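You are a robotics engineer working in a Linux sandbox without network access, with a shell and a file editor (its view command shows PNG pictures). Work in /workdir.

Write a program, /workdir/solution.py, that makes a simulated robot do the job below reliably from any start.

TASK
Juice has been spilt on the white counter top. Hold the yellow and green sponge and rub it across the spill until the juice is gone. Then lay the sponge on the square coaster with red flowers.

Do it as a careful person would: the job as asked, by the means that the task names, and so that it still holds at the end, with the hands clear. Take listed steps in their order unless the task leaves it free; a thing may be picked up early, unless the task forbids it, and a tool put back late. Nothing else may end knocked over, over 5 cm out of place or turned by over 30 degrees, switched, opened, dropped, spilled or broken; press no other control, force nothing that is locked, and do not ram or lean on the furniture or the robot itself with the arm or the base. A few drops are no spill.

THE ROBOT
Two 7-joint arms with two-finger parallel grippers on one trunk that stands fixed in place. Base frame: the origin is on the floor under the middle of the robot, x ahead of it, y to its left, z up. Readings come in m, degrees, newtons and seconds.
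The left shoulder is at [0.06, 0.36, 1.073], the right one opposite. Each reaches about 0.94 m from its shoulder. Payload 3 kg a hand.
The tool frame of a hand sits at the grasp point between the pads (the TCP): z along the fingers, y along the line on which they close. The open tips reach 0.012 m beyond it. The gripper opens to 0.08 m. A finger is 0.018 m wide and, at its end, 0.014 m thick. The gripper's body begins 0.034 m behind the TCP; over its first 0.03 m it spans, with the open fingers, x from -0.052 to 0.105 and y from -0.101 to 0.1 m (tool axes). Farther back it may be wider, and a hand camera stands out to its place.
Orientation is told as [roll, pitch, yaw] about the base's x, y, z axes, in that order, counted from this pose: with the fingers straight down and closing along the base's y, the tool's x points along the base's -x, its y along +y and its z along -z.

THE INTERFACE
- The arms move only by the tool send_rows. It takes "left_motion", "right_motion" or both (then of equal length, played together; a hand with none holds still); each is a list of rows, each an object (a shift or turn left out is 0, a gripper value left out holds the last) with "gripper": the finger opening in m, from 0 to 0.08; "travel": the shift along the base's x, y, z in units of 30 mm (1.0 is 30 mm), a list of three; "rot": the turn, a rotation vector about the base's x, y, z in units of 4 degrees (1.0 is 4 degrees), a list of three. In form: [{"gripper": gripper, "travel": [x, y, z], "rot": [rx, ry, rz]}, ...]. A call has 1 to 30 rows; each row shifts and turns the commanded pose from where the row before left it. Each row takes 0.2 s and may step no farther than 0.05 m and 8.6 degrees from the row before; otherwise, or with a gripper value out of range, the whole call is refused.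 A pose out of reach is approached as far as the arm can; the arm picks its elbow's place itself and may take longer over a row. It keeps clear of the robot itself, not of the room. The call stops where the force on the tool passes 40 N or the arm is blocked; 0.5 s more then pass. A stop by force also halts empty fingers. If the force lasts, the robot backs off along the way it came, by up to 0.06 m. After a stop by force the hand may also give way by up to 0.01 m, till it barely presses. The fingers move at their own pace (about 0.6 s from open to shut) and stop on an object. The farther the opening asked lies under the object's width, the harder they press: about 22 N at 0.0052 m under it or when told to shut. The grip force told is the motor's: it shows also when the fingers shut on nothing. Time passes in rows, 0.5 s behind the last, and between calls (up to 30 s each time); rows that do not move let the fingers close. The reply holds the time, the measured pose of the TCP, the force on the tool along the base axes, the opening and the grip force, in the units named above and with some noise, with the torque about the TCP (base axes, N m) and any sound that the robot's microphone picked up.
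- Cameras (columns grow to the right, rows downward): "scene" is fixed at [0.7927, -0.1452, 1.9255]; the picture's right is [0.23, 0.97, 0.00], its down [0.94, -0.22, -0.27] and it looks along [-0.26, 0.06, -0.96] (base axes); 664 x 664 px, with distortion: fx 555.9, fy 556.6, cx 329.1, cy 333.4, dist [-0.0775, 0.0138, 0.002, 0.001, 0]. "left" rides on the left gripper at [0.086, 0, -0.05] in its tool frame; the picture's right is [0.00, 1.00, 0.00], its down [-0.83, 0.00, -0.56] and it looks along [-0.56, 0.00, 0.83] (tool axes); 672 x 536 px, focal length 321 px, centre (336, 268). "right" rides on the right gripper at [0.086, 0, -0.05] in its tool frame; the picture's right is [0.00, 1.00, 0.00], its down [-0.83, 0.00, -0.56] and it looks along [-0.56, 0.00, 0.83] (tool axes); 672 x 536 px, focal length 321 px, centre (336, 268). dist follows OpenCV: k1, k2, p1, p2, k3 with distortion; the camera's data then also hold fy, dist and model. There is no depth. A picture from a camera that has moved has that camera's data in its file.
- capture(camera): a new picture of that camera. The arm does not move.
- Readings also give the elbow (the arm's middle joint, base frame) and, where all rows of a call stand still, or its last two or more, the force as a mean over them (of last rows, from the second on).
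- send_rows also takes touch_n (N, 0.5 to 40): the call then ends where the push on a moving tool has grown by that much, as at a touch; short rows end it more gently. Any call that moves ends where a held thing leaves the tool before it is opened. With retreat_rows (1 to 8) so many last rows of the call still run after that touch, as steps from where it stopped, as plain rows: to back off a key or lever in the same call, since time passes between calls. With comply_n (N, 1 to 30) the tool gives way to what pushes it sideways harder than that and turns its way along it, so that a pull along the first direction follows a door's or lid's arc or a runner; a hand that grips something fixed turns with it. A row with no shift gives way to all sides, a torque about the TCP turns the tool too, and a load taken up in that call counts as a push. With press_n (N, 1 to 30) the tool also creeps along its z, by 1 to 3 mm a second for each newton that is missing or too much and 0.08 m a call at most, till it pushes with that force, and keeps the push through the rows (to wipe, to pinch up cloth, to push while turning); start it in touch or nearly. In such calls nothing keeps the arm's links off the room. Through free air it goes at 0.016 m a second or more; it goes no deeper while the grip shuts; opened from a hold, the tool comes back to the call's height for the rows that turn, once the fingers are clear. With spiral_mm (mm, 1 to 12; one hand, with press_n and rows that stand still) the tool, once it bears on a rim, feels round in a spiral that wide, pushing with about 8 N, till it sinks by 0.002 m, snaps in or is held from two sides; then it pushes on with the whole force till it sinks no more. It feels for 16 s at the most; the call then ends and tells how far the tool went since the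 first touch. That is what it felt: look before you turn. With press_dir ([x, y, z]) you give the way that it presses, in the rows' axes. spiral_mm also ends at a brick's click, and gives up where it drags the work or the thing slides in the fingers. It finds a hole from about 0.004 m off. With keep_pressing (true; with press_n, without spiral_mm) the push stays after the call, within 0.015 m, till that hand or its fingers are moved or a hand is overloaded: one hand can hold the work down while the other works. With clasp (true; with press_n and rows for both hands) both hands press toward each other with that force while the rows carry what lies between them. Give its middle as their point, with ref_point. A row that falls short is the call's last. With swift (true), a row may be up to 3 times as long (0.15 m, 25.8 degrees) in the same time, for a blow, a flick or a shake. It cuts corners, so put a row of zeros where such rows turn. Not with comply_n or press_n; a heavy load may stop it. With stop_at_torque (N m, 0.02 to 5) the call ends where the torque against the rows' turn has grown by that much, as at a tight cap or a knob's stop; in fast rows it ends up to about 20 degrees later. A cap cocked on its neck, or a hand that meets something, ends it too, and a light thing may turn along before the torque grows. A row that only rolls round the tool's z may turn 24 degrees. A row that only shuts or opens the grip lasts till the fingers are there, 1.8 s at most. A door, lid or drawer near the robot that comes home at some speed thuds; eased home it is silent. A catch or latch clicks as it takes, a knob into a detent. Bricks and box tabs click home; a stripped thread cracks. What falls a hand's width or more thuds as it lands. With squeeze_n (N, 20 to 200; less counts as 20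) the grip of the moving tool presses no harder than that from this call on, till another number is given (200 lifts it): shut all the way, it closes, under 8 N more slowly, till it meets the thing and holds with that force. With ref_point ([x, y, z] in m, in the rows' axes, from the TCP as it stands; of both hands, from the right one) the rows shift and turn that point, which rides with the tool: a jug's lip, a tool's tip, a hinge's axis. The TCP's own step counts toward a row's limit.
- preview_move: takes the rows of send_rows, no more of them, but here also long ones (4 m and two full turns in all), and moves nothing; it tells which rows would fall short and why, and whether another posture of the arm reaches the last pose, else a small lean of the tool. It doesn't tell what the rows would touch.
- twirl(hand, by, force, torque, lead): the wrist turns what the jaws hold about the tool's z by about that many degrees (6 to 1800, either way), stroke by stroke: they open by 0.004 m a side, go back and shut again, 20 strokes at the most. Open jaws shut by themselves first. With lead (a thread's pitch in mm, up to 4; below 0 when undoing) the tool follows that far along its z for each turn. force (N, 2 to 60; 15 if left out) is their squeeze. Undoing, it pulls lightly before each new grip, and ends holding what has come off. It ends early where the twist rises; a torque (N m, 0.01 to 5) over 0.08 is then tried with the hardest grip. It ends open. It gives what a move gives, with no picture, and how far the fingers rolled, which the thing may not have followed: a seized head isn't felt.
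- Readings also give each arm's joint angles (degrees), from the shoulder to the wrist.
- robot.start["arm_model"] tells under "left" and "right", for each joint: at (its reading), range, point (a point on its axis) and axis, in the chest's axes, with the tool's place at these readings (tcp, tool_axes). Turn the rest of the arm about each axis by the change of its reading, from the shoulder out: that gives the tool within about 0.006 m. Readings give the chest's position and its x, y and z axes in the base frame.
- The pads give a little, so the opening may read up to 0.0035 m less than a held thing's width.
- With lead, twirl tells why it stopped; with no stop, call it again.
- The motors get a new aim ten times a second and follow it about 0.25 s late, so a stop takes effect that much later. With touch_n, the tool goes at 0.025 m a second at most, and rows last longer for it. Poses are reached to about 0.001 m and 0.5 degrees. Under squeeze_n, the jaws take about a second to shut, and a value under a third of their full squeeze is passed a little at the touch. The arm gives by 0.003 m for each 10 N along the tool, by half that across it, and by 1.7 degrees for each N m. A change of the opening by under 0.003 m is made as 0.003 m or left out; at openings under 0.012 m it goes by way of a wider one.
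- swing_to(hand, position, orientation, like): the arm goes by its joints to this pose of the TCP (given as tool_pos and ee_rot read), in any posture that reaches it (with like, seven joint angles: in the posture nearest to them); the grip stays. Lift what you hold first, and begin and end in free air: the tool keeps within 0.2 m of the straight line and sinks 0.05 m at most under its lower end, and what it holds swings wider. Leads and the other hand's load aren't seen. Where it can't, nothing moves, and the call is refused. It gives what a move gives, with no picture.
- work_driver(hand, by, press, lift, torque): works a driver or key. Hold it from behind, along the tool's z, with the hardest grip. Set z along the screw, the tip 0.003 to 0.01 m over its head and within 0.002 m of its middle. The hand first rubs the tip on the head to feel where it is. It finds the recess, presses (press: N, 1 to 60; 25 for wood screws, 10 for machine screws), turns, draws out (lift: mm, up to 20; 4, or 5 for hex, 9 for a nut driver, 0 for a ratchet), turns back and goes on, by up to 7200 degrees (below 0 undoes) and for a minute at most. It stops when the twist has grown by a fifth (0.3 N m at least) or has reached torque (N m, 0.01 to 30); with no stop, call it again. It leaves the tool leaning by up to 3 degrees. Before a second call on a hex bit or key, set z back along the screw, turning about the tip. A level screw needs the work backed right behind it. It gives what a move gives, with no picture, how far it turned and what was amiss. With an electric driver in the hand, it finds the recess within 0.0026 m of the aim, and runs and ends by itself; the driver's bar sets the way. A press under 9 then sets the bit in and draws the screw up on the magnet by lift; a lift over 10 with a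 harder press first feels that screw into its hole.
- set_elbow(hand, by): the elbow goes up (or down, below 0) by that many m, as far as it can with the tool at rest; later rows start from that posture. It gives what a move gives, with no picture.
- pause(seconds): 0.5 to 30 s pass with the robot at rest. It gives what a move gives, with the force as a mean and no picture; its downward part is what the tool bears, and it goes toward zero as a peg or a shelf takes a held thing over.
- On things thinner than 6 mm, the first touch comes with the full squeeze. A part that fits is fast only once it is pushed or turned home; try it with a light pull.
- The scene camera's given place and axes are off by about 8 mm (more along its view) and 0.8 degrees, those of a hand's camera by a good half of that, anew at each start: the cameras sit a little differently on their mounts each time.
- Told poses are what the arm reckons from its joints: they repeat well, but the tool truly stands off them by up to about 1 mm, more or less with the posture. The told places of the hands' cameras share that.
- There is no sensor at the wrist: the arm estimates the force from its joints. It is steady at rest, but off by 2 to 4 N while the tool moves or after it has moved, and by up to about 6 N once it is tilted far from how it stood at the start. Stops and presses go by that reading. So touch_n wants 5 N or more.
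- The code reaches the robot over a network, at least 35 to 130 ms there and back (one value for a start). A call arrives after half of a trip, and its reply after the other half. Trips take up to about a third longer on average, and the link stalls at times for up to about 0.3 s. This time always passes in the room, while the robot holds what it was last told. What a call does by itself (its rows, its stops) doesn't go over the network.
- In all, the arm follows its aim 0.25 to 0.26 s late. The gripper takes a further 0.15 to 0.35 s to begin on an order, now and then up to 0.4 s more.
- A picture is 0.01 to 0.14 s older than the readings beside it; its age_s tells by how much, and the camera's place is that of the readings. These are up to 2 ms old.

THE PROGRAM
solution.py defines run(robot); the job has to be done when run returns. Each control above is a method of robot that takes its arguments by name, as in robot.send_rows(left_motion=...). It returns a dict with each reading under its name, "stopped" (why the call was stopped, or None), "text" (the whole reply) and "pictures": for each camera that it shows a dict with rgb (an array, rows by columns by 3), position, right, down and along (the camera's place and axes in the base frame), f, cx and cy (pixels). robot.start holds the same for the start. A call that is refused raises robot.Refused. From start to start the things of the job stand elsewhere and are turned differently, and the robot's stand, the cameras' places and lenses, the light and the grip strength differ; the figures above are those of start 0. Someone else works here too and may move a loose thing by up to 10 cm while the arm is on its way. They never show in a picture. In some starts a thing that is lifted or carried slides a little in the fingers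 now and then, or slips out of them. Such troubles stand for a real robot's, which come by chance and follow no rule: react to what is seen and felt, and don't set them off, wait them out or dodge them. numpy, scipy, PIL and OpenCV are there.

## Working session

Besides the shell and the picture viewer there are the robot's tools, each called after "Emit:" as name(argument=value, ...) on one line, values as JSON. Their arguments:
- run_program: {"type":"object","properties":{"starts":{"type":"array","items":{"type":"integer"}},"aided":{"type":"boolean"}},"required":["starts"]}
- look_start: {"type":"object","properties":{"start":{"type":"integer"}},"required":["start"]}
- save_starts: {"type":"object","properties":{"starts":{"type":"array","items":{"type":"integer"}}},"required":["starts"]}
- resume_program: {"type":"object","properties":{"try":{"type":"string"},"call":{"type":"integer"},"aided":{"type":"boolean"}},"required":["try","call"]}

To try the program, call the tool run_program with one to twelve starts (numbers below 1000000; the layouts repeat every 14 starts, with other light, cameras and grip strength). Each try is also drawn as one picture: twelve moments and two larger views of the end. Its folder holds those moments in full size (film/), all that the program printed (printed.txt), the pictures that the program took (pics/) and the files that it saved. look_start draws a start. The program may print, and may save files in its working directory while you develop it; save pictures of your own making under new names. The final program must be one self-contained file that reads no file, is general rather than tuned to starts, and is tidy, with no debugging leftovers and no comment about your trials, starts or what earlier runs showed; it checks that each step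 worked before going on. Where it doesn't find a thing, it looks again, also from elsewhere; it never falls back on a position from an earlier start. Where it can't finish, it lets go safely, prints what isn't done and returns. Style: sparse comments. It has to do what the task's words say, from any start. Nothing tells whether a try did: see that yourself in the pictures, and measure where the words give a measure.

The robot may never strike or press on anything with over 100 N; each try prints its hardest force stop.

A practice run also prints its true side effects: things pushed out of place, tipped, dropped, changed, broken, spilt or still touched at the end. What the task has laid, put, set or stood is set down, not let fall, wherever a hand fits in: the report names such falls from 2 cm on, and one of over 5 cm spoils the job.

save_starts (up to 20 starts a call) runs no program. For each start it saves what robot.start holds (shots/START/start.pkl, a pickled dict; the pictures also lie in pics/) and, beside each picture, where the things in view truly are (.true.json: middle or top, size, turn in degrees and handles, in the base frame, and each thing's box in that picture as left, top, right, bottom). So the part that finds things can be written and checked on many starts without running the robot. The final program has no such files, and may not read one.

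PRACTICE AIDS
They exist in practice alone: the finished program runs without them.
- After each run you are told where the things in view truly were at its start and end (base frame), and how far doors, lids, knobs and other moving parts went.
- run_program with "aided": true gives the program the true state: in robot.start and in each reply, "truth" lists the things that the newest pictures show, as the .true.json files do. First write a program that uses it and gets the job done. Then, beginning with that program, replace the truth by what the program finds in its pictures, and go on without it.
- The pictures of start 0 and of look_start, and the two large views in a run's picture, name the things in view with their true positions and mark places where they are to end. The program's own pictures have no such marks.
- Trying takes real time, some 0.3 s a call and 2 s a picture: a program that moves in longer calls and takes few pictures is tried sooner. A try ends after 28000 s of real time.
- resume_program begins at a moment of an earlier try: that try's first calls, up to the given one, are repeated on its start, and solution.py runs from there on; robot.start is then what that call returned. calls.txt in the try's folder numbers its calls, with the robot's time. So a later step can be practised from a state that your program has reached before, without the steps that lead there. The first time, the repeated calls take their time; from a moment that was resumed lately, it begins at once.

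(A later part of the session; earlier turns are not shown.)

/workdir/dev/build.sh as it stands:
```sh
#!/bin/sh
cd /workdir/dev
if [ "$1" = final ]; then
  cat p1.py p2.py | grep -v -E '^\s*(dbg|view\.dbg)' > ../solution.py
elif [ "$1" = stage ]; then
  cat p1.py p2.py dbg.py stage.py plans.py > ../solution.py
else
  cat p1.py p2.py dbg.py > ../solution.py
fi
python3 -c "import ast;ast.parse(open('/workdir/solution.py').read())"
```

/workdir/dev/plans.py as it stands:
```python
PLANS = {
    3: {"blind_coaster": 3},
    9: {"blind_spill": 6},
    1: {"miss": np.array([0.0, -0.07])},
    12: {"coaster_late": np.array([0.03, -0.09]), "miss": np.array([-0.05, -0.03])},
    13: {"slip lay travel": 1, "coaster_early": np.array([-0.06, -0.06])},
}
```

```bash
cd /workdir; sed -n 1,560p solution.py
```

```text
"""Wipe the juice off the counter with the sponge, then lay the sponge on the coaster.

A pose is [x, y, z, roll, pitch, yaw] of a TCP (m, degrees), with the yaw not wrapped.
"""
import re
from collections import Counter, namedtuple

import cv2
import numpy as np
from scipy import ndimage
from scipy.optimize import least_squares
from scipy.spatial.transform import Rotation

SPONGE = np.array([0.090, 0.060, 0.032])
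SPONGE_CORNER = 0.005
# A green that lacks blue less than this share of its lack of red is too bluish for the sponge.
TEAL = 0.53
COASTER_SIDE, COASTER_CORNER, COASTER_THICK = 0.095, 0.015, 0.004

SIDE = {"right": -1, "left": 1}
OPEN, PINCH = 0.08, 0.04
CARRY, HOVER, TIP_GAP = 0.028, 0.10, 0.008
WORK_MIDDLE, WORK_HALF, USUAL_TOP = np.array([0.68, 0.0]), 0.52, 0.9
MOST_PASSES, MOST_STEPS, PATIENCE = 6, 50, 14

# Where the finger pads show in a hand camera that sits truly: middle (camera axes), distance apart.
PAD_MIDDLE, PAD_SPAN = np.array([0.0, 0.0422, 0.0941]), 0.09

# Pitch of the hand, and how far the sponge's middle lies ahead of the TCP. Leaning adds reach.
# The camera sticks out on one side, so a steep lean needs the hand turned half round (pitch > 0).
LEANS = [(0, 0.0), (-10, 0.0), (-19, 0.006), (20, -0.004), (30, -0.01), (36, -0.016), (41, -0.021)]
NUDGE_LEANS = (0, -19, 30, 41, 52)
BARRED, LEAST_GAP = 100.0, -0.004

# The hand as balls: x, y, z (tool frame) and radius.
HAND_BALLS = np.array(
    [[0, y, -0.064, 0.036] for y in (-0.07, -0.035, 0, 0.035, 0.07)]
    + [[0, 0, z, 0.055] for z in (-0.12, -0.16, -0.2, -0.24)]
    + [[0.086, 0, -0.052, 0.024], [0.06, 0, -0.095, 0.025], [-0.034, 0, -0.056, 0.028]])

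Sponge = namedtuple("Sponge", "centre yaw sigma")
Coaster = namedtuple("Coaster", "centre yaw sigma score")
Grip = namedtuple("Grip", "hand pitch ahead")

GRIPS = [Grip(hand, *lean) for hand in SIDE for lean in LEANS]
HALF_TURNS = np.array([-360, -180, 0, 180, 360])


# ---------------------------------------------------------------- geometry

def tool_axes(poses):
    turn = Rotation.from_euler("xyz", poses[..., 3:].reshape(-1, 3), degrees=True)
    return turn.as_matrix().reshape(*poses.shape[:-1], 3, 3) * [-1, 1, -1]


def heading(yaw):
    return np.stack([np.cos(np.radians(yaw)), np.sin(np.radians(yaw))], -1)


def wrap(angle, period=360):
    return (angle + period / 2) % period - period / 2


def unit(vector):
    return vector / max(np.linalg.norm(vector), 1e-9)


def shoulder(hand):
    return np.array([0.06, 0.36 * SIDE[hand], 1.073])


def finger_balls(opening):
    return np.array([[0, s * (opening / 2 + out), z, radius] for s in (-1, 1) for z, out, radius in
                     ((0.005, 0.006, 0.014), (-0.007, 0.008, 0.015), (-0.019, 0.012, 0.018),
                      (-0.03, 0.016, 0.02))])


def place_balls(balls, poses):
    centres = poses[..., None, :3] + np.einsum("...ij,kj->...ki", tool_axes(poses), balls[:, :3])
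    return centres, balls[:, 3]


def wrist(hand, poses):
    """The wrist's centre and the angle of the last joint."""
    axes = tool_axes(poses)
    on_axis = poses[..., :3] - 0.207 * axes[..., 2]
    back = np.einsum("...i,...ij->...j", shoulder(hand) - on_axis, axes)
    angle = np.degrees(np.arctan2(back[..., 1], back[..., 0]))
    centre = on_axis + 0.088 * np.einsum("...ij,...j->...i", axes[..., :2], heading(angle))
    out = poses[..., :2] - shoulder(hand)[:2]
    rough = poses[..., 5] - np.degrees(np.arctan2(out[..., 1], out[..., 0]))
    return centre, SIDE[hand] * (rough + wrap(angle - rough))


def read_pose(readings, hand):
    return np.array([*readings[hand + "_tool_pos"], *readings[hand + "_ee_rot"]], float)


def disc(radius):
    size = 2 * max(1, int(round(radius))) + 1
    return cv2.getStructuringElement(cv2.MORPH_ELLIPSE, (size, size))


def morph(mask, operation, radius):
    return cv2.morphologyEx(mask.astype(np.uint8), operation, disc(radius)) > 0


def blobs(mask, least):
    count, labels, stats, _ = cv2.connectedComponentsWithStats(mask.astype(np.uint8))
    order = 1 + np.argsort(-stats[1:, cv2.CC_STAT_AREA])
    return [labels == i for i in order[:12] if stats[i, cv2.CC_STAT_AREA] >= least]


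def grid(centre, half, step, z):
    ticks = np.arange(-round(half / step), round(half / step) + 1) * step
    x, y = np.meshgrid(centre[0] + ticks, centre[1] + ticks, indexing="ij")
    return np.stack([x, y, np.full_like(x, z)], -1)


def coaster_distance(points, centre, yaw):
    """Signed distance from the coaster's rim."""
    local = (points[..., :2] - centre) @ np.stack([heading(yaw), heading(yaw + 90)], 1)
    over = np.abs(local) - (COASTER_SIDE / 2 - COASTER_CORNER)
    return (np.linalg.norm(np.maximum(over, 0), axis=-1) + np.minimum(over.max(-1), 0)
            - COASTER_CORNER)


# ---------------------------------------------------------------- pictures

class View:
    """One picture, balanced so that the counter is white, and what the robot hides in it."""

    def __init__(self, camera, picture, readings, shift=None):
        self.camera, self.shot = camera, (camera, picture, readings)
        self.axes = np.array([picture[k] for k in ("right", "down", "along")], float)
        self.position = np.array(picture["position"], float)
        self.slack = 0.03 if camera == "scene" else 0.007
        if shift is not None:
            self.position += shift @ self.axes
            self.slack /= 3
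        self.focal = np.array([picture["f"], picture.get("fy", picture["f"])], float)
        self.middle = np.array([picture["cx"], picture["cy"]], float)
        self.dist = np.array(picture.get("dist", np.zeros(5)), float)
        rgb = cv2.GaussianBlur(np.asarray(picture["rgb"], np.float32)[..., :3], (0, 0), 0.8) + 2
        self.size = np.array(rgb.shape[1::-1])
        self.hidden = self._robot_mask(readings)

        shown = rgb[~self.hidden] if self.hidden.mean() < 0.9 else rgb.reshape(-1, 3)
        light = shown.min(1)
        low, high = np.percentile(light, [78, 94])
        self.rgb = rgb / np.median(shown[(light >= low) & (light <= high)], 0)
        self.light = self.rgb[..., 1]
        self.red = np.log(self.rgb[..., 0] / self.light)
        self.blue = np.log(self.rgb[..., 2] / self.light)
        yellow = (self.blue < -0.42) & (np.abs(self.red) < 0.2)
        green = (self.red < -0.2) & (self.blue < -0.14) & (self.light < 0.52)
        dull_green = (self.red < -0.09) & (self.blue < -0.07) & (self.light < 0.6)
        self.sponge, self.sponge_or_like = (morph(morph(g | yellow, cv2.MORPH_CLOSE, 2), cv2.MORPH_OPEN, 2)
                                            for g in (green, dull_green))
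        self.bare = (np.abs(self.red) < 0.08) & (np.abs(self.blue) < 0.09) & (self.light > 0.5)

    def _robot_mask(self, readings):
        width, height = self.size
        u, v = np.meshgrid(np.arange(1.5, width, 4), np.arange(1.5, height, 4))
        rays = self.rays(np.stack([u, v], -1))
        mask = np.zeros(u.shape, bool)
        for hand in SIDE:
            pose = read_pose(readings, hand)
            balls = finger_balls(readings[hand + "_grip_width"])
            if hand != self.camera:
                balls = np.vstack([balls, HAND_BALLS])
            centres, radii = place_balls(balls, pose)
            if hand != self.camera:
                elbow = np.array(readings[hand + "_elbow"], float)
                links = np.vstack([np.linspace(shoulder(hand) - [0, 0, 0.3], shoulder(hand), 4),
                                   np.linspace(shoulder(hand), elbow, 5),
                                   np.linspace(elbow, wrist(hand, pose)[0], 7)])
                centres = np.vstack([centres, links])
                radii = np.r_[radii + 0.005 + self.slack / 2, np.full(len(links), 0.115)]
            offsets = centres - self.position
            depth = rays @ offsets.T
            mask |= ((depth > 0) & ((offsets ** 2).sum(1) - depth ** 2 < radii ** 2)).any(-1)
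        return cv2.resize(mask.astype(np.uint8), (width, height), interpolation=cv2.INTER_NEAREST) > 0

    def rays(self, pixels):
        flat = ((pixels - self.middle) / self.focal).reshape(-1, 1, 2)
        flat = cv2.undistortPoints(flat, np.eye(3), self.dist).reshape(pixels.shape)
        rays = flat @ self.axes[:2] + self.axes[2]
        return rays / np.linalg.norm(rays, axis=-1, keepdims=True)

    def project(self, points):
        local = (points - self.position) @ self.axes.T
        depth = np.maximum(local[..., 2], 1e-4)
        x, y = (np.clip(local[..., i] / depth, -2, 2) for i in (0, 1))
        k1, k2, p1, p2, k3 = self.dist
        r2 = np.minimum(x * x + y * y, 2)
        gain = 1 + r2 * (k1 + r2 * (k2 + r2 * k3))
        bent = np.stack([x * gain + 2 * p1 * x * y + p2 * (r2 + 2 * x * x),
                         y * gain + 2 * p2 * x * y + p1 * (r2 + 2 * y * y)], -1)
        return bent * self.focal + self.middle

    def sample(self, points, *images):
        """The images' values at a 2-D array of points; zero outside the picture."""
        pixels = self.project(points).astype(np.float32)
        values = [cv2.remap(i.astype(np.float32), pixels, None, cv2.INTER_LINEAR) for i in images]
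        return [v > 0.5 if i.dtype == bool else v for i, v in zip(images, values)]

    def sigma(self, point):
        """How far off a point on the counter may be seen."""
        offset = np.asarray(point) - self.position
        distance = np.linalg.norm(offset)
        return (self.slack / 2 + 0.008 * distance) * distance / max(-offset[2], 0.01)

    def silhouette(self, points):
        outline = cv2.convexHull(np.rint(self.project(points)).astype(np.int32))
        return cv2.fillConvexPoly(np.zeros(self.light.shape, np.uint8), outline, 1) > 0

    def clutter(self, top, sponge=None):
        """Large coloured things, with their dark parts, other than the juice, the floor and a sponge."""
        per_metre = self.focal[0] / (1.2 * max(self.position[2] - top, 0.15))
        counts = ~self.hidden
        if sponge:
            counts &= ~morph(self.silhouette(sponge_points(*sponge[:2])), cv2.MORPH_DILATE, 6)
        mask = ((self.red < -0.09) | (self.red > 0.28)) & (self.light + self.rgb[..., 0] > 0.35)
        mask = morph(morph(mask & counts, cv2.MORPH_OPEN, 1), cv2.MORPH_CLOSE, 0.012 * per_metre)
        mask = sum(blobs(mask, 0.003 * per_metre ** 2), np.zeros_like(mask))
        mask |= morph(mask, cv2.MORPH_DILATE, 0.025 * per_metre) & (self.light < 0.4) & counts
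        mask = ndimage.binary_fill_holes(morph(mask, cv2.MORPH_CLOSE, 0.025 * per_metre))
        return morph(mask, cv2.MORPH_DILATE, (self.slack + 0.002) * per_metre)

    def mount_error(self):
        """The hand camera's shift on its mount (camera axes), from its open pads; or None."""
        dark = (self.light < 0.45) & (np.abs(self.red) < 0.18) & (np.abs(self.blue) < 0.18)
        pads = []
        for side in (-1, 1):
            pad = PAD_MIDDLE + [side * PAD_SPAN / 2, 0, 0]
            expected = pad[:2] / pad[2] * self.focal + self.middle
            for blob in blobs(morph(dark, cv2.MORPH_OPEN, 6), 2500):
                v, u = np.nonzero(blob)
                centre = np.array([u.mean(), v.mean()])
                if np.linalg.norm(centre - expected) < 55 and np.ptp(u) < 85 and np.ptp(v) < 110:
                    pads.append((centre, len(u)))
                    break
        if len(pads) < 2 or not 0.88 < pads[0][1] / pads[1][1] < 1.14:
            return None
        a, b = ((centre - self.middle) / self.focal for centre, _ in pads)
        return PAD_MIDDLE - np.r_[(a + b) / 2, 1] * PAD_SPAN / np.linalg.norm(a - b)


# ---------------------------------------------------------------- the sponge

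def sponge_points(centre, yaw):
    """Points on the sponge's edges; centre is the middle of its underside."""
    arcs = np.array([(SPONGE[:2] / 2 - SPONGE_CORNER) * np.sign(heading(corner))
                     + SPONGE_CORNER * heading(corner + a)
                     for corner in (45, 135, 225, 315) for a in (-45, -15, 15, 45)])
    flat = arcs @ np.stack([heading(yaw), heading(yaw + 90)])
    return np.vstack([np.c_[flat, np.full(len(flat), z)] for z in (0, SPONGE[2])]) + centre


def fit_sponge(view, blob, top):
    """Fit the sponge's outline to a blob, held loosely to the counter's height if that is known."""
    outline = max(cv2.findContours(blob.astype(np.uint8), cv2.RETR_EXTERNAL,
                                   cv2.CHAIN_APPROX_NONE)[0], key=len)[:, 0]
    normals = heading(np.arange(0, 360, 10))
    extremes = outline[np.argmax(outline @ normals.T, 0)]
    support = (extremes * normals).sum(1) + 0.5
    beyond = np.rint(extremes + 4 * normals).astype(int)
    free = ((beyond >= 0) & (beyond < view.size)).all(1)
    if view.camera != "scene":
        free[free] = ~view.hidden[beyond[free, 1], beyond[free, 0]]
    if free.mean() < 0.7:
        return None
    ray = view.rays(outline.mean(0)[None])[0]
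    if ray[2] > -0.2:
        return None
    if top is None:
        distance = view.focal[0] * np.sqrt(SPONGE[0] * SPONGE[1] / blob.sum()) / (ray @ view.axes[2]) ** 1.5
    else:
        distance = (top + SPONGE[2] / 2 - view.position[2]) / ray[2]
    guess = view.position + distance * ray - [0, 0, SPONGE[2] / 2]

    def misfit(p):
        pixels = view.project(sponge_points(p[:3], np.degrees(p[3])))
        return np.r_[((pixels @ normals.T).max(0) - support)[free], 1000 * (p[2] - top) if top else 0]

    fit = min((least_squares(misfit, [*guess, yaw], x_scale="jac", max_nfev=25)
               for yaw in np.radians([0, 60, 120])), key=lambda fit: fit.cost)
    if np.sqrt(np.mean(fit.fun ** 2)) > 0.7 + 0.025 * np.sqrt(blob.sum()):
        return None
    return Sponge(fit.x[:3], np.degrees(fit.x[3]), view.sigma(fit.x[:3]))


def see_sponge(view, top):
    for core in blobs(view.sponge, 150):
        green = core & (view.red < -0.2)
        if green.any() and np.median(view.blue[green] / view.red[green]) < TEAL:
            continue
        # Seen at a slant, the green face pales.
        whole = ndimage.binary_propagation(core, mask=view.sponge_or_like)
        for blob in (whole, core) if whole.sum() < 2.5 * core.sum() else (core,):
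            around = morph(blob, cv2.MORPH_DILATE, 8) & ~morph(blob, cv2.MORPH_DILATE, 4)
            if (view.red[around] < -0.15).mean() > 0.25:
                continue
            sponge = fit_sponge(view, blob, top)
            if sponge and 0.7 < sponge.centre[2] < 1.08 and \
                    np.abs(sponge.centre[:2] - WORK_MIDDLE).max() < WORK_HALF:
                return sponge
    return None


def sponge_overlap(view, centre, yaw):
    """How well the picture agrees with the sponge being at a pose, from 0 to 1."""
    expected = view.silhouette(sponge_points(centre, yaw))
    near = ndimage.maximum_filter(expected, 81) & ~view.hidden
    expected &= near
    seen = ndimage.binary_propagation(view.sponge & expected, mask=view.sponge_or_like) & near
    return (seen & expected).sum() / max((seen | expected).sum(), 1)


def counter_height(views):
    """The height of the sponge's underside, if views from two places or more agree on it."""
    places, centres, spreads = [], [], []
    for view in views:
        if sponge := see_sponge(view, None):
            distance = np.linalg.norm(sponge.centre - view.position)
            along = np.outer(*[(sponge.centre - view.position) / distance] * 2)
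            places.append(tuple(np.round(view.shot[1]["position"], 2)))
            centres.append(sponge.centre)
            spreads.append((np.eye(3) - along) * (view.slack / 2 + 0.008 * distance) ** 2
                           + along * (view.slack / 2 + 0.04 * distance ** 2) ** 2)
    groups = [{place: (b, np.linalg.inv(b_spread)) for place, b, b_spread in zip(places, centres, spreads)
               if (a - b) @ np.linalg.solve(a_spread + b_spread, a - b) < 16}
              for a, a_spread in zip(centres, spreads)]
    group = max(groups, key=len, default={}).values()
    if len(group) < 2:
        return None
    return np.linalg.solve(sum(weight for _, weight in group), sum(weight @ b for b, weight in group))[2]


# ---------------------------------------------------------------- the coaster

def match_coaster(view, around, half, step, yaws, top):
    """The best fit of a dark rim round a pinkish face: score, place, yaw and what the face shows."""
    reach = 0.07
    points = grid(around, half + reach, step, top + COASTER_THICK)
    covered = morph(view.sponge, cv2.MORPH_DILATE, 4)
    if view.camera != "scene":
        covered |= view.hidden
    light, red, shown = view.sample(points, view.light, view.red, ~covered)
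    usable = morph(shown, cv2.MORPH_ERODE, 0.002 / step)
    closed = cv2.morphologyEx(light, cv2.MORPH_CLOSE, disc(0.006 / step))
    line = np.clip((1 - light / np.maximum(closed, 0.05)) / 0.15, 0, 1) * usable
    slope = np.array(np.gradient(cv2.GaussianBlur(red, (0, 0), max(0.0015 / step, 0.8)), step))
    slope = (slope * usable / np.maximum(np.hypot(*slope), 8)).astype(np.float32)
    patch = grid((0, 0), reach, step, 0)
    edge = len(patch) // 2
    best = (-np.inf,)
    for yaw in yaws:
        distance = coaster_distance(patch, 0, yaw)
        inward = -np.array(np.gradient(distance, step))
        rim, outside, beside = (band / band.sum() for band in (
            np.exp(-((distance - at) / max(0.0015, step)) ** 2) for at in (0, 0.002, 0.01)))
        score = (cv2.filter2D(line.astype(np.float32), -1, rim - beside)
                 + sum(cv2.filter2D(s, -1, outside * n) for s, n in zip(slope, inward))
                 - 0.4 * cv2.filter2D(usable.astype(np.float32), -1, rim))[edge:-edge, edge:-edge] / 1.6
        i, j = np.unravel_index(np.argmax(score), score.shape)
        if score[i, j] > best[0]:
            best = score[i, j], points[i + edge, j + edge, :2], yaw
    score, centre, yaw = best
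    face = coaster_distance(points, centre, yaw) < -0.006
    flowers = (face & shown & (red > 0.2)).sum() / face.sum()
    return score, centre, yaw, flowers, shown[face].mean()


def see_coaster(view, top, near=None):
    """The coaster anywhere in the view, or close to a place where it may be partly covered."""
    anywhere = near is None
    if anywhere:
        near = match_coaster(view, WORK_MIDDLE, WORK_HALF, 0.003, range(0, 90, 10), top)[1]
    _, centre, yaw, _, _ = match_coaster(view, near, 0.05, 0.002, range(0, 90, 6), top)
    score, centre, yaw, flowers, shown = match_coaster(
        view, centre, 0.006, 0.001, yaw + np.arange(-4, 5, 2), top)
    if score < (0.4 if anywhere else 0.17) or flowers > 0.3:
        return None
    if flowers < 0.02 and (anywhere or shown > 0.8):
        return None
    return Coaster(centre, yaw, view.sigma([*centre, top]) / min(1, score / 0.6), score)


def agree(a, b):
    return np.linalg.norm(a.centre - b.centre) < 2.5 * max(a.sigma, b.sigma)


def combine(sightings):
    """The weighted middle of the sightings that agree with the surest one."""
    sightings = sorted(filter(None, sightings), key=lambda s: s.sigma)
    if not sightings:
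        return None
    best = sightings[0]
    alike = [s for s in sightings if agree(s, best)]
    weights = [s.sigma ** -2 for s in alike]
    return best._replace(centre=np.average([s.centre for s in alike], 0, weights))


# ---------------------------------------------------------------- the juice

def see_spill(view, top):
    """The points of a puddle that the view shows whole, with bare counter round it."""
    step = 0.002
    points = grid(WORK_MIDDLE, WORK_HALF, step, top)
    wet = (view.red > 0.06) & (view.red < 0.3) & (view.blue < -0.1) & (view.blue > -0.42)
    clear = view.bare if view.camera == "scene" else view.bare & ~view.hidden
    wet, clear = view.sample(points, wet & (view.light > 0.4), clear)
    for blob in blobs(morph(wet, cv2.MORPH_OPEN, 2), 0.0008 / step ** 2):
        around = morph(blob, cv2.MORPH_DILATE, 7) & ~morph(blob, cv2.MORPH_DILATE, 4)
        if clear[around].mean() > 0.9:
            return points[blob][:, :2]
    return None


def see_residue(view, spill, coaster, top):
    """Juice left at and round the spill, and the share of that area that the view shows."""
    step = 0.001
    points = grid(spill.mean(0), np.ptp(spill, axis=0).max() / 2 + 0.07, step, top)
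    other = morph(view.sponge, cv2.MORPH_DILATE, 6) | view.hidden | view.clutter(top)
    warmth, red, shown = view.sample(points, view.red - view.blue, view.red, ~other)
    shown = morph(shown, cv2.MORPH_ERODE, 3)
    if coaster:
        shown &= coaster_distance(points, coaster.centre, coaster.yaw) > 0.008 + 2 * view.sigma(points[0, 0])
    marks = np.zeros(shown.shape, bool)
    marks[tuple(np.rint((spill - points[0, 0, :2]) / step).astype(int).T)] = True
    away = ndimage.distance_transform_edt(~marks) * step
    if not shown.any():
        return np.empty((0, 2)), 0.0
    warmth = cv2.GaussianBlur(warmth, (0, 0), 1) - np.median(warmth[shown])
    wet = shown & (away < 0.05) & (warmth > 0.09) & (red > np.median(red[shown]) + 0.025)
    return points[morph(wet, cv2.MORPH_OPEN, 1)][:, :2], shown[away < 0.008].mean()


# ---------------------------------------------------------------- planning

class Room:
    """What stands on the counter, carved from a block of cells, and where the counter is bare."""
    STEP = 0.01

    def __init__(self, top, views):
        plan = grid(WORK_MIDDLE, WORK_HALF, self.STEP, top)
        cells = plan[:, :, None] + np.outer(0.015 + self.STEP * np.arange(26), [0, 0, 1])
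        self.origin = cells[0, 0, 0]
        free = np.zeros(cells.shape[:3], bool)
        taken = {view.camera: free.copy() for view in views}
        bare, warm = np.zeros((2, *plan.shape[:2]), bool)
        for view in views:
            clutter = view.clutter(top, see_sponge(view, top))
            clear = ~clutter & ~view.hidden
            seen = view.sample(cells.reshape(len(cells), -1, 3), clutter, clear)
            taken[view.camera] |= seen[0].reshape(free.shape)
            free |= seen[1].reshape(free.shape)
            tinted = cv2.GaussianBlur(view.red - view.blue, (0, 0), 2) > 0.06
            tinted &= ~morph(view.sponge, cv2.MORPH_DILATE, 8)
            seen = view.sample(plan, (view.bare | view.sponge) & clear, tinted & clear)
            bare, warm = bare | seen[0], warm | seen[1]
        solid = (np.sum(list(taken.values()), 0) >= 2) & ~free
        # Nothing hangs in the air far from its foot.
        solid &= morph(solid[..., :8].any(-1), cv2.MORPH_DILATE, 0.03 / self.STEP)[..., None]
        self.distance = ndimage.distance_transform_edt(~solid, self.STEP) if solid.any() else np.ones(solid.shape)
        self.bare_radius = ndimage.distance_transform_edt(morph(bare & ~warm, cv2.MORPH_CLOSE, 1), self.STEP)

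    def gap(self, centres, radii):
        index = np.moveaxis((centres - self.origin) / self.STEP, -1, 0)
        above = np.maximum(index[2] - self.distance.shape[2] + 1, 0) * self.STEP
        distance = ndimage.map_coordinates(self.distance, index, order=1, mode="nearest")
        return (np.hypot(distance, above) - radii).min(-1)

    def bare_round(self, places):
        """The radius of bare counter round each place."""
        index = np.moveaxis((places - self.origin[:2]) / self.STEP, -1, 0)
        return ndimage.map_coordinates(self.bare_radius, index, order=1)

    def clearance(self, hand, poses):
        """How far the hand and the forearm stay from the clutter."""
        centre = wrist(hand, poses)[0][..., None, :]
        forearm = centre + (shoulder(hand) - centre) * [[0], [0.1], [0.2]]
        return np.minimum(self.gap(*place_balls(np.vstack([HAND_BALLS, finger_balls(0.07)]), poses)),
                          self.gap(forearm, 0.07))

    def strain(self, hand, poses):
        """A cost for poses near the end of the reach, of the wrist's turn, or near the clutter."""
        centre, last_joint = wrist(hand, poses)
        stretch = np.linalg.norm(shoulder(hand) - centre, axis=-1)
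        gap = self.clearance(hand, poses)
        twist = np.maximum(-185 - last_joint, last_joint - 95)
        excess = np.maximum([(stretch - 0.675) / 0.02, (0.04 - gap) / 0.018, twist / 10], 0)
        return (excess ** 2).sum(0) + BARRED * ((stretch > 0.713) | (gap < LEAST_GAP) | (twist > 16))


def all_yaws(hand, step):
    return -SIDE[hand] * np.arange(-150.0, 290.0, step)


def grip_pose(grip, places, yaws, z):
    """The pose that has the held sponge's middle over a place and its underside at z."""
    places, yaws = np.asarray(places)[..., :2], np.asarray(yaws, float)
    flat = places - grip.ahead * heading(yaws)
    lean = np.radians(abs(grip.pitch))
    poses = np.zeros(flat.shape[:-1] + (6,))
    poses[..., :2], poses[..., 4], poses[..., 5] = flat, grip.pitch, yaws
    poses[..., 2] = z + TIP_GAP + 0.012 * np.cos(lean) + 0.009 * np.sin(lean)
    return poses


def raised(pose, height):
    return pose + [0, 0, height, 0, 0, 0]


def drawn_back(pose, height):
    """The pose lifted by a height, half along the fingers."""
    fingers = tool_axes(pose)[:, 2]
    return pose + np.r_[0.5 * height * fingers[:2] / fingers[2], height, 0, 0, 0]


def strokes(wet, yaw):
    """A zigzag of the sponge's middle that sweeps the wet points with some overlap."""
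    frame = np.stack([heading(yaw), heading(yaw + 90)])
    low, high = (wet @ frame.T).min(0), (wet @ frame.T).max(0)
    spread = max((high[0] - low[0]) / 2 - 0.016, 0.006)
    lanes = (low[0] + high[0]) / 2 + np.linspace(-spread, spread, 1 + int(np.ceil(spread / 0.015)))
    half = max((high[1] - low[1]) / 2 + 0.008, 0.03)
    ends = (low[1] + high[1]) / 2 + np.array([-half, half])
    return np.array([(a, b) for i, a in enumerate(lanes) for b in ends[::(-1) ** i]]) @ frame


def between(waypoints, step, turn):
    """The poses along straight legs, no more than a step and a turn apart."""
    poses = [waypoints[0]]
    for a, b in zip(waypoints, waypoints[1:]):
        count = max(np.linalg.norm(b[:3] - a[:3]) / step, np.linalg.norm(b[3:] - a[3:]) / turn, 1)
        poses += list(np.linspace(a, b, int(np.ceil(count)) + 1)[1:])
    return np.array(poses)


def rows_along(poses):
    turns = Rotation.from_euler("xyz", poses[:, 3:], degrees=True)
    turns = (turns[1:] * turns[:-1].inv()).as_rotvec(degrees=True)
    return [{"travel": (shift / 0.03).tolist(), "rot": (turn / 4).tolist()}
            for shift, turn in zip(np.diff(poses[:, :3], axis=0), turns)]


def parking(hand):
    return np.array([0.34, 0.45 * SIDE[hand], 1.33, 0, -12, -48 * SIDE[hand]])


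# ---------------------------------------------------------------- the robot

class Setback(Exception):
    """A step did not work out; the job goes on from a fresh look."""
    cost = 1
```

```bash
cd /workdir; sed -n 560,1140p solution.py
```

```text
class Impasse(Setback):
    """The arm met something, or trying again did not help; the room is mapped anew, too."""
    cost = 5


class Body:
    """Checked moves and calibrated pictures."""

    def __init__(self, robot):
        self.robot, self.readings = robot, robot.start
        self.aim = {hand: read_pose(robot.start, hand) for hand in SIDE}
        self.shifts = {camera: [] for camera in ("scene", *SIDE)}

    def pose(self, hand):
        pose = read_pose(self.readings, hand)
        pose[5] = self.aim[hand][5] + wrap(pose[5] - self.aim[hand][5])
        return pose

    def send(self, hand, rows, **options):
        try:
            self.readings = self.robot.send_rows(**{hand + "_motion": rows}, **options)
        except self.robot.Refused as refusal:
            raise Setback(f"a move was refused: {refusal}") from refusal
        return self.readings["stopped"]

    def follow(self, hand, poses, **options):
        """Run along close poses. Returns why it stopped, or None, and the poses still ahead."""
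        stopped = None
        while len(poses) > 1 and not stopped:
            stopped = self.send(hand, rows_along(poses[:31]), **options)
            row = re.search(r"row (\d+)", stopped or "")
            poses = poses[min(int(row[1]) if row else 30, len(poses) - 1):]
            self.aim[hand] = poses[0].copy()
        if stopped:
            self.aim[hand] = self.pose(hand)
        return stopped, poses

    def move(self, hand, *waypoints, step=0.04, slack=0.005, **options):
        corrected = False
        for _ in range(6):
            stopped, waypoints = self.follow(hand, between([self.aim[hand], *waypoints], step, 8), **options)
            if stopped:
                self.settle(hand)
                if "limit" in stopped or "blocked" in stopped:
                    raise Impasse(stopped)
                # The fingers sinking into the soft sponge is reported as its loss, too.
                if "left the tool" not in stopped or not self.holds(hand):
                    raise Setback(stopped)
                continue
            error = self.pose(hand) - self.aim[hand]
            if np.linalg.norm(error[:3]) < slack and np.abs(error[3:]).max() < 3:
                return
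            self.aim[hand] = self.pose(hand)
            if corrected:
                break
            corrected = True
        raise Setback(f"the {hand} hand did not get to its place")

    def can_follow(self, hand, waypoints):
        rows = rows_along(between([self.aim[hand], *waypoints], 0.25, 45))
        try:
            text = self.robot.preview_move(**{hand + "_motion": rows[:30]})["text"]
        except self.robot.Refused:
            return False
        return "fall short" not in text

    def settle(self, hand):
        """Stand still for a moment. Returns the upward force on the tool."""
        self.send(hand, [{}] * 3)
        return self.readings[hand + "_ft_force"][2]

    def set_fingers(self, hand, opening):
        if self.send(hand, [{"gripper": opening}] + [{}] * 3):
            self.aim[hand] = self.pose(hand)
            self.send(hand, [{"gripper": opening}] + [{}] * 3)

    def holds(self, hand):
        """Whether the fingers press on something, now or a moment later."""
        def pressing():
            return self.readings[hand + "_grip_force"] > 2 and 0.02 < self.readings[hand + "_grip_width"] < 0.066

        if not pressing():
            self.settle(hand)
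        return pressing()

    def view(self, camera, picture, readings):
        shifts = self.shifts[camera]
        view = View(camera, picture, readings, np.median(shifts, 0) if shifts else None)
        if camera in SIDE and len(shifts) < 5 and readings[camera + "_grip_width"] > OPEN - 0.001:
            shift = view.mount_error()
            if shift is not None:
                shifts.append(shift)
                view = View(camera, picture, readings, np.median(shifts, 0))
        return view

    def look(self, *cameras):
        return [self.view(c, self.robot.capture(camera=c)["pictures"][c], self.readings)
                for c in cameras or self.shifts]


# ---------------------------------------------------------------- the job

class Job(Body):
    def __init__(self, robot):
        super().__init__(robot)
        self.hand, self.grip = "right", None
        self.penalty = Counter()
        self.top = USUAL_TOP
        self.room = self.spill = self.wet = self.coaster = None
        self.survey_views = []
        self.passes = 0
        self.clean = self.laid = False

    @property
    def here(self):
        return self.aim[self.hand]

    @property
    def to_wipe(self):
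        return self.wet is not None and self.passes < MOST_PASSES

    # ---- getting about

    def travel(self, goal, then=()):
        """Go to a pose by the clearest of a few routes, if the arm can go on from there."""
        start = self.here
        middle = (start + goal) / 2
        inward = np.r_[unit(shoulder(self.hand)[:2] - middle[:2]), 0, 0, 0, 0]
        routes = [[goal], [np.r_[start[:3], goal[3:]], goal], [np.r_[goal[:3], start[3:]], goal]]
        for way in (middle + 0.05 * inward, middle + 0.12 * inward):
            if not self.grip:
                routes.append([raised(way, 0.1), goal])
            elif self.room.bare_round(way[None, :2])[0] > 0.06:
                routes.append([way, goal])
        paths = [between([start, *route], 0.02, 8) for route in routes]
        costs = [self.room.strain(self.hand, path).sum() + 3 * len(route) for route, path in zip(routes, paths)]
        for index in np.argsort(costs)[:3]:
            gaps = self.room.clearance(self.hand, paths[index])
            if gaps.min() >= min(LEAST_GAP, gaps[0]) and self.can_follow(self.hand, [*routes[index], *then]):
                self.move(self.hand, *routes[index], step=0.03 if self.grip else 0.045)
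                if self.grip:
                    self.check_hold()
                return True
        return False

    def rise(self):
        missing = self.top + HOVER + 0.02 - self.here[2]
        if missing > 0.01:
            self.move(self.hand, drawn_back(self.here, missing), step=0.025, slack=0.025)

    def park(self, hand):
        if np.abs(self.aim[hand] - parking(hand)).max() > 0.02:
            rise = np.clip(parking(hand)[2] - 0.16 - self.aim[hand][2], 0.01, 0.15)
            self.move(hand, drawn_back(self.aim[hand], rise), parking(hand), step=0.045, slack=0.01)

    def use(self, hand):
        if hand != self.hand:
            self.park(self.hand)
            self.hand = hand

    def look_down_on(self, place, distance=0.27):
        """Bring the working hand's camera over a place. Returns its view in a list, if it got there."""
        poses = np.array([[0, 0, 0, 0, pitch, yaw] for pitch in (0, 25) for yaw in all_yaws(self.hand, 15)])
        target = np.array([0.086, 0, -0.05]) + distance * np.array([-0.45, 0, 0.89])
        poses[:, :3] = np.r_[place[:2], self.top] - tool_axes(poses) @ target
        costs = self.room.strain(self.hand, poses) + np.abs(poses[:, 5] - self.here[5]) / 60
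        for index in np.argsort(costs)[:3]:
            if costs[index] < BARRED and self.travel(poses[index]):
                return self.look(self.hand)
        return []

    def search(self, likely=None):
        """Fresh sets of views, each from somewhere else. The hands have to be empty."""
        yield self.look() if likely is None else self.look_down_on(likely) + self.look("scene")
        for hand in SIDE:
            self.park(hand)
        yield self.look()
        for hand, side in SIDE.items():
            for offset in ((0.15, 0.25 * side), (0.1, 0), (-0.2, -0.1 * side)):
                self.use(hand)
                yield self.look_down_on(WORK_MIDDLE + offset, 0.42) + self.look("scene")

    # ---- finding things

    def survey(self):
        self.survey_views = [self.view(c, p, self.robot.start) for c, p in self.robot.start["pictures"].items()]
        for hand in SIDE:
            self.park(hand)
        for views in self.search():
            self.survey_views += views
            top = counter_height(self.survey_views)
            self.top = top or self.top
            if top and self.locate_spill():
                break
            self.room = Room(self.top, self.survey_views)
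        else:
            raise Impasse("no spill is to be seen" if top else "the sponge is nowhere to be seen")
        self.room = Room(self.top, self.survey_views)
        self.update_coaster(views)

    def locate_spill(self):
        """Place the spill from the first views, and shift the scene camera so that it agrees."""
        self.shifts["scene"] = []
        views = [self.view(*view.shot) for view in self.survey_views]
        found = [(view, spill) for view in views if (spill := see_spill(view, self.top)) is not None]
        if not found:
            return False
        found = max(([b for b in found if np.linalg.norm(a[1].mean(0) - b[1].mean(0)) < 0.07] for a in found),
                    key=len)
        whole = 0.85 * np.median([len(spill) for _, spill in found])
        best, self.spill = min((f for f in found if len(f[1]) >= whole),
                               key=lambda f: f[0].sigma([*f[1].mean(0), self.top]))
        if best.camera != "scene":
            self.shifts["scene"] = [view.axes @ np.r_[self.spill.mean(0) - spill.mean(0), 0]
                                    for view, spill in found if view.camera == "scene"]
        self.survey_views, self.wet = [self.view(*view.shot) for view in views], self.spill
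        return True

    def update_coaster(self, views):
        """Follow the coaster, which may have been moved. Returns each view's sighting."""
        found = [see_coaster(view, self.top) for view in views]
        near = combine(found) or self.coaster
        if near:
            found = [f or see_coaster(view, self.top, near.centre) for f, view in zip(found, views)]
            found = [f if f and (f.score > 0.3 or agree(f, near)) else None for f in found]
        seen = combine(found)
        if seen and self.coaster and agree(seen, self.coaster):
            seen = combine([seen, self.coaster._replace(sigma=1.3 * self.coaster.sigma)])
        self.coaster = seen or self.coaster
        return found

    def find_coaster(self):
        if not any(any(self.update_coaster(views)) for views in self.search()):
            raise Impasse("the coaster is nowhere to be seen")

    def find_sponge(self):
        self.rise()
        for views in self.search():
            sponge = combine(see_sponge(view, self.top) for view in views)
            if sponge:
                return sponge
        raise Impasse("the sponge is nowhere to be seen")

    def sponge_from_close(self):
        """The sponge in the hand's camera. From so near, it also gives the counter's true height."""
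        view, = self.look(self.hand)
        sponge = see_sponge(view, self.top)
        if not sponge or abs(sponge.centre[2] - self.top) > 0.035:
            return None
        if not self.coaster or coaster_distance(sponge.centre, *self.coaster[:2]) > 0.06:
            self.top = sponge.centre[2]
        return sponge

    def judge_spill(self, views):
        """Note what is still wet, and whether the whole place is seen to be clean."""
        seen = [see_residue(view, self.spill, self.coaster, self.top) for view in views]
        left = [wet for wet, shown in seen if len(wet) >= 12 and shown > 0.3]
        self.wet = np.vstack(left) if left else None
        self.clean = not left and any(shown > 0.95 for _, shown in seen)

    # ---- choosing poses

    def wipe_options(self, grip):
        """The cost and the poses of the strokes, for each yaw."""
        options = []
        for yaw in all_yaws(grip.hand, 10):
            places = strokes(self.wet, yaw)
            poses = grip_pose(grip, places, yaw, self.top)
            cost = self.room.strain(grip.hand, poses).max()
            if self.coaster:
                swept = sponge_points([0, 0, 0], yaw)[None, :, :2] + places[:, None]
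                gap = coaster_distance(swept, *self.coaster[:2]).min()
                cost += min(max(0.012 - gap, 0) / 0.01, 3) ** 2
            options.append((cost, poses))
        return options

    def lay_options(self, grip, place, z, square_to=None):
        yaws = all_yaws(grip.hand, 5)
        options = []
        for short in (0, 0.006):
            poses = grip_pose(grip, place + short * unit(shoulder(grip.hand)[:2] - place), yaws, z)
            costs = self.room.strain(grip.hand, poses) + 300 * short
            if square_to is not None:
                costs += (wrap(yaws - square_to, 90) / 35) ** 2
            options += zip(costs, poses)
        return options

    def coaster_options(self, grip):
        return self.lay_options(grip, self.coaster.centre, self.top + COASTER_THICK, self.coaster.yaw)

    def ranked(self, options):
        """The best few options that are not barred, with a liking for small turns."""
        options = sorted(options, key=lambda o: o[0] + abs(np.ravel(o[1])[5] - self.here[5]) / 90)
        return [poses for cost, poses in options if cost < BARRED][:12:3]

    def grip_cost(self, grip):
        """How badly a grip serves the steps that are still to come."""
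        cost = abs(grip.pitch) / 25 + 0.5 * (grip.pitch > 0) + (grip.hand != self.hand) + self.penalty[grip]
        if self.to_wipe:
            cost += min(30, *(cost for cost, _ in self.wipe_options(grip)))
        if self.coaster:
            cost += min(10 if self.to_wipe else 50, *(cost for cost, _ in self.coaster_options(grip)))
        return cost

    def grasp_options(self, sponge):
        """Grips and grasp poses, best first."""
        options = []
        for grip in GRIPS:
            later = self.grip_cost(grip)
            for skew in (0, -9, 9):
                yaws = wrap(sponge.yaw, 180) + skew + HALF_TURNS
                poses = grip_pose(grip, sponge.centre, yaws, sponge.centre[2])
                costs = self.room.strain(grip.hand, poses) + abs(skew) / 6
                poised = (np.abs(poses - self.aim[grip.hand]) < [0.1, 0.1, 0.15, 3, 3, 4.5]).all(1)
                options += [(cost + later - 4 * near, grip, pose)
                            for cost, near, pose in zip(costs, poised, poses) if cost < BARRED]
        options.sort(key=lambda o: o[0])
        return [option[1:] for option in options]

    def nudge_options(self, sponge):
        """Hands, and from where to where the fingertips draw the sponge, best first."""
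        moves = np.array([far * heading(way) for far in (0.03, 0.06, 0.09) for way in range(0, 360, 20)])
        goals = sponge.centre[:2] + moves
        yaws = wrap(sponge.yaw, 180) + HALF_TURNS + np.zeros((len(moves), 1))
        worth = np.min([self.room.strain(g.hand, grip_pose(g, goals[:, None], yaws, self.top)).min(1)
                        for g in GRIPS], 0)
        worth += np.linalg.norm(moves, axis=1) / 0.06 + 600 * np.maximum(0.06 - self.room.bare_round(goals), 0)
        options = []
        for grip in (Grip(hand, pitch, 0) for hand in SIDE for pitch in NUDGE_LEANS):
            # Pressed any nearer to its edge, the sponge would roll over.
            toward = heading(sponge.yaw) @ unit(shoulder(grip.hand)[:2] - sponge.centre[:2])
            spot = sponge.centre[:2] + 0.015 * toward * heading(sponge.yaw)
            starts = grip_pose(grip, spot, all_yaws(grip.hand, 10),
                               sponge.centre[2] + SPONGE[2] - TIP_GAP)
            first = self.room.strain(grip.hand, starts) + (grip.hand != self.hand) + abs(grip.pitch) / 40
            for i in np.argsort(worth)[:6]:
                ends = starts + np.r_[moves[i], 0, 0, 0, 0]
                costs = np.maximum(first, self.room.strain(grip.hand, ends))
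                j = np.argmin(costs)
                if costs[j] < BARRED:
                    options.append((worth[i] + costs[j], grip.hand, starts[j], ends[j]))
        options.sort(key=lambda o: o[0])
        return [option[1:] for option in options]

    # ---- the steps

    def press_down(self, pose, depths, force):
        """Sink from just over a pose till the push is felt. Returns the depth."""
        self.move(self.hand, raised(pose, 0.006), step=0.01)
        free = self.settle(self.hand)
        for depth in depths:
            self.move(self.hand, raised(pose, -depth), step=0.004, slack=0.008)
            if self.settle(self.hand) - free > force:
                break
        return depth

    def nudge(self, hand, start, end):
        """Draw the sponge along under the fingertips, to where it can be gripped."""
        self.set_fingers(hand, 0.014)
        depth = self.press_down(start, (0.003, 0.005, 0.007), 3)
        self.move(hand, raised(end, -depth), step=0.008, slack=0.01)
        self.move(hand, raised(end, 0.03), step=0.01)
        self.set_fingers(hand, OPEN)

    def hover(self, sponge, grasps):
        """Go over the sponge, set for a grasp or else for a nudge. Returns that nudge."""
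        self.rise()
        for grip, pose in grasps[:6]:
            self.use(grip.hand)
            if self.travel(drawn_back(pose, HOVER), [pose]):
                return None
        for hand, start, end in self.nudge_options(sponge)[:6]:
            self.use(hand)
            if self.travel(drawn_back(start, HOVER - 0.02), [start, end]):
                return hand, start, end
        raise Impasse("the sponge is out of reach")

    def pick_up(self):
        sponge, close = self.find_sponge(), False
        for _ in range(8):
            grasps = self.grasp_options(sponge)
            if close and grasps and grasps[0][0].hand == self.hand:
                grip, pose = grasps[0]
                height = self.here[2] - pose[2]
                offset = self.here - drawn_back(pose, height)
                aside, turn = np.linalg.norm(offset[:2]), np.abs(offset[3:]).max()
                if height < HOVER / 2 and aside < 0.008 and turn < 5:
                    return self.close_on(grip, pose)
                if aside < 0.03 and turn < 15 and self.can_follow(self.hand, [pose]):
                    self.move(self.hand, drawn_back(pose, 0.038), step=0.025)
                    seen = self.sponge_from_close()
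                    sponge, close = seen or self.find_sponge(), seen is not None
                    continue
            nudge = self.hover(sponge, grasps)
            seen = self.sponge_from_close()
            if nudge and seen and np.linalg.norm(seen.centre - sponge.centre) < 0.005:
                self.nudge(*nudge)
                self.rise()
                seen = self.sponge_from_close()
            sponge, close = seen or self.find_sponge(), seen is not None
        raise Impasse("the hand could not be brought over the sponge")

    def close_on(self, grip, pose):
        self.laid = False
        self.move(self.hand, drawn_back(pose, 0.03), step=0.02)
        self.move(self.hand, pose, step=0.005, touch_n=9)
        self.set_fingers(self.hand, PINCH)
        self.grip = grip
        self.check_hold()
        self.move(self.hand, raised(pose, CARRY), step=0.012)
        self.check_hold()

    def under_sponge(self):
        """Where the middle of the held sponge's underside should be."""
        return (self.here - grip_pose(self.grip, (0, 0), self.here[5], 0))[:3]

    def check_hold(self):
        if not self.holds(self.hand):
            raise Setback("the sponge is not in the fingers")
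        overlap = sponge_overlap(*self.look(self.hand), self.under_sponge(), self.here[5])
        if overlap < 0.62:
            raise Setback("the sponge sits badly in the fingers")

    def wipe(self):
        if not self.passes:
            self.locate_spill()
        self.update_coaster(self.look())
        for poses in self.ranked(self.wipe_options(self.grip)):
            if self.travel(raised(poses[0], CARRY), poses):
                break
        else:
            self.penalty[self.grip] += 20
            raise Setback("the spill is out of reach with this grip")
        depth = self.press_down(poses[0], (0.004, 0.0055, 0.007), 3)
        there = raised(poses, -depth)
        self.move(self.hand, *there[1:], *there[-2::-1], step=0.015, slack=0.008)
        self.move(self.hand, raised(poses[0], CARRY), step=0.012)
        self.passes += 1
        self.check_hold()
        self.stand_aside()
        views = self.look()
        self.update_coaster(views)
        self.judge_spill(views)

    def stand_aside(self):
        """Carry the sponge off the spill, over bare counter."""
        middle, ways = self.spill.mean(0), heading(np.arange(0, 360, 15))
        places = middle + ways * (np.ptp(self.spill, axis=0).max() / 2 + 0.10)
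        poses = grip_pose(self.grip, places, self.here[5], self.top + CARRY)
        costs = (self.room.strain(self.hand, poses) - 2 * ways @ (shoulder(self.hand)[:2] - middle)
                 + 200 * np.maximum(0.06 - self.room.bare_round(places), 0))
        self.travel(poses[np.argmin(costs)])

    def set_down(self, pose):
        self.move(self.hand, raised(pose, 0.012), step=0.01)
        self.follow(self.hand, between([self.here, raised(pose, -0.001)], 0.004, 8), touch_n=9)
        self.grip = None
        self.set_fingers(self.hand, OPEN)
        self.rise()

    def lay(self):
        """Carry the sponge to the coaster, with a look at it on the way and over it."""
        for _ in range(6):
            for pose in self.ranked(self.coaster_options(self.grip)) if self.coaster else ():
                way, goal = pose[:2] - self.here[:2], raised(pose, CARRY - COASTER_THICK)
                if np.linalg.norm(way) < 0.012 and abs(pose[5] - self.here[5]) < 11:
                    self.move(self.hand, goal, step=0.01)
                    self.set_down(pose)
                    self.laid = True
                    return
                if np.linalg.norm(way) > 0.13:
                    goal[:2] -= 0.085 * unit(way)
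                if self.travel(goal, [pose]):
                    break
            else:
                self.penalty[self.grip] += 20 * bool(self.coaster)
                return self.put_aside()
            self.update_coaster(self.look())
        raise Impasse("the sponge could not be brought over the coaster")

    def put_aside(self):
        """Set the sponge down on the wiped place, to look round or take it anew."""
        for pose in self.ranked(self.lay_options(self.grip, self.spill.mean(0), self.top)):
            if self.travel(raised(pose, CARRY), [pose]):
                return self.set_down(pose)
        raise Setback("the sponge has to be taken anew")

    def check_laid(self):
        self.laid = False
        for views in self.search(self.coaster.centre):
            pairs = [(coaster, sponge) for view, coaster in zip(views, self.update_coaster(views))
                     if coaster and (sponge := see_sponge(view, self.top))]
            if pairs:
                coaster, sponge = min(pairs, key=lambda pair: pair[0].sigma)
                miss = np.linalg.norm(sponge.centre[:2] - coaster.centre)
                if miss > 0.015:
                    raise Setback(f"the sponge lies {miss:.3f} m off the coaster's middle")
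                self.laid = True
                return
        raise Impasse("the sponge is not seen on the coaster")

    def check_clean(self):
        for views in self.search(self.spill.mean(0)):
            self.judge_spill(views)
            if self.clean or self.wet is not None:
                return

    def let_go(self):
        """Leave the working hand open and above the counter, with the sponge set down."""
        if self.grip and self.holds(self.hand):
            under = self.under_sponge()
            on_coaster = bool(self.coaster) and coaster_distance(under, *self.coaster[:2]) < 0.02
            self.set_down(raised(self.here, self.top + COASTER_THICK * on_coaster - under[2]))
        self.grip = None
        self.set_fingers(self.hand, OPEN)
        self.rise()

    def advance(self):
        """Do the next open step. Returns whether there is nothing more to do."""
        if self.spill is None:
            self.survey()
        elif self.laid and not self.to_wipe:
            self.check_laid()
            self.check_clean()
            return not self.to_wipe
        elif self.grip and self.to_wipe:
            self.wipe()
        elif self.grip:
            self.lay()
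        elif self.coaster or self.to_wipe:
            self.pick_up()
        else:
            self.find_coaster()
        return False

    def recover(self, setback):
        self.let_go()
        if isinstance(setback, Impasse):
            for hand in SIDE:
                self.park(hand)
            self.room = Room(self.top, self.look())

    def work(self):
        patience, trouble = PATIENCE, None
        for _ in range(MOST_STEPS):
            try:
                if trouble:
                    self.recover(trouble)
                    trouble = None
                if self.advance():
                    return
            except Setback as setback:
                print("Setback:", setback)
                patience, trouble = patience - setback.cost, setback
                if patience <= 0:
                    return

    def withdraw(self):
        if not self.laid:
            self.let_go()
        self.park(self.hand)

    def undone(self):
        steps = {"the juice is not wiped away": self.clean, "the sponge is not on the coaster": self.laid}
        return [step for step, done in steps.items() if not done]


def run(robot):
    job = Job(robot)
    for part in (job.work, job.withdraw):
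        try:
            part()
        except Exception as error:
            print(f"Broke off: {error!r}")
    print(f"Not done: {' and '.join(job.undone())}." if job.undone() else "Done.")
```

```bash
cd /workdir; sed -i 's/    count, labels, stats, _ = cv2.connectedComponentsWithStats/    _, labels, stats, _ = cv2.connectedComponentsWithStats/' dev/p1.py; sh dev/build.sh final; grep -n "connectedComponentsWithStats" solution.py; python3 -m pyflakes solution.py 2>&1 | head; md5sum solution.py; python3 -c "print([(s,s%14) for s in range(1400,1414)])"
```

```text
109:    _, labels, stats, _ = cv2.connectedComponentsWithStats(mask.astype(np.uint8))
python3.13: No module named pyflakes
5585e40d2a5e43f63010dcfc716eaa3b  solution.py
[(1400, 0), (1401, 1), (1402, 2), (1403, 3), (1404, 4), (1405, 5), (1406, 6), (1407, 7), (1408, 8), (1409, 9), (1410, 10), (1411, 11), (1412, 12), (1413, 13)]
```

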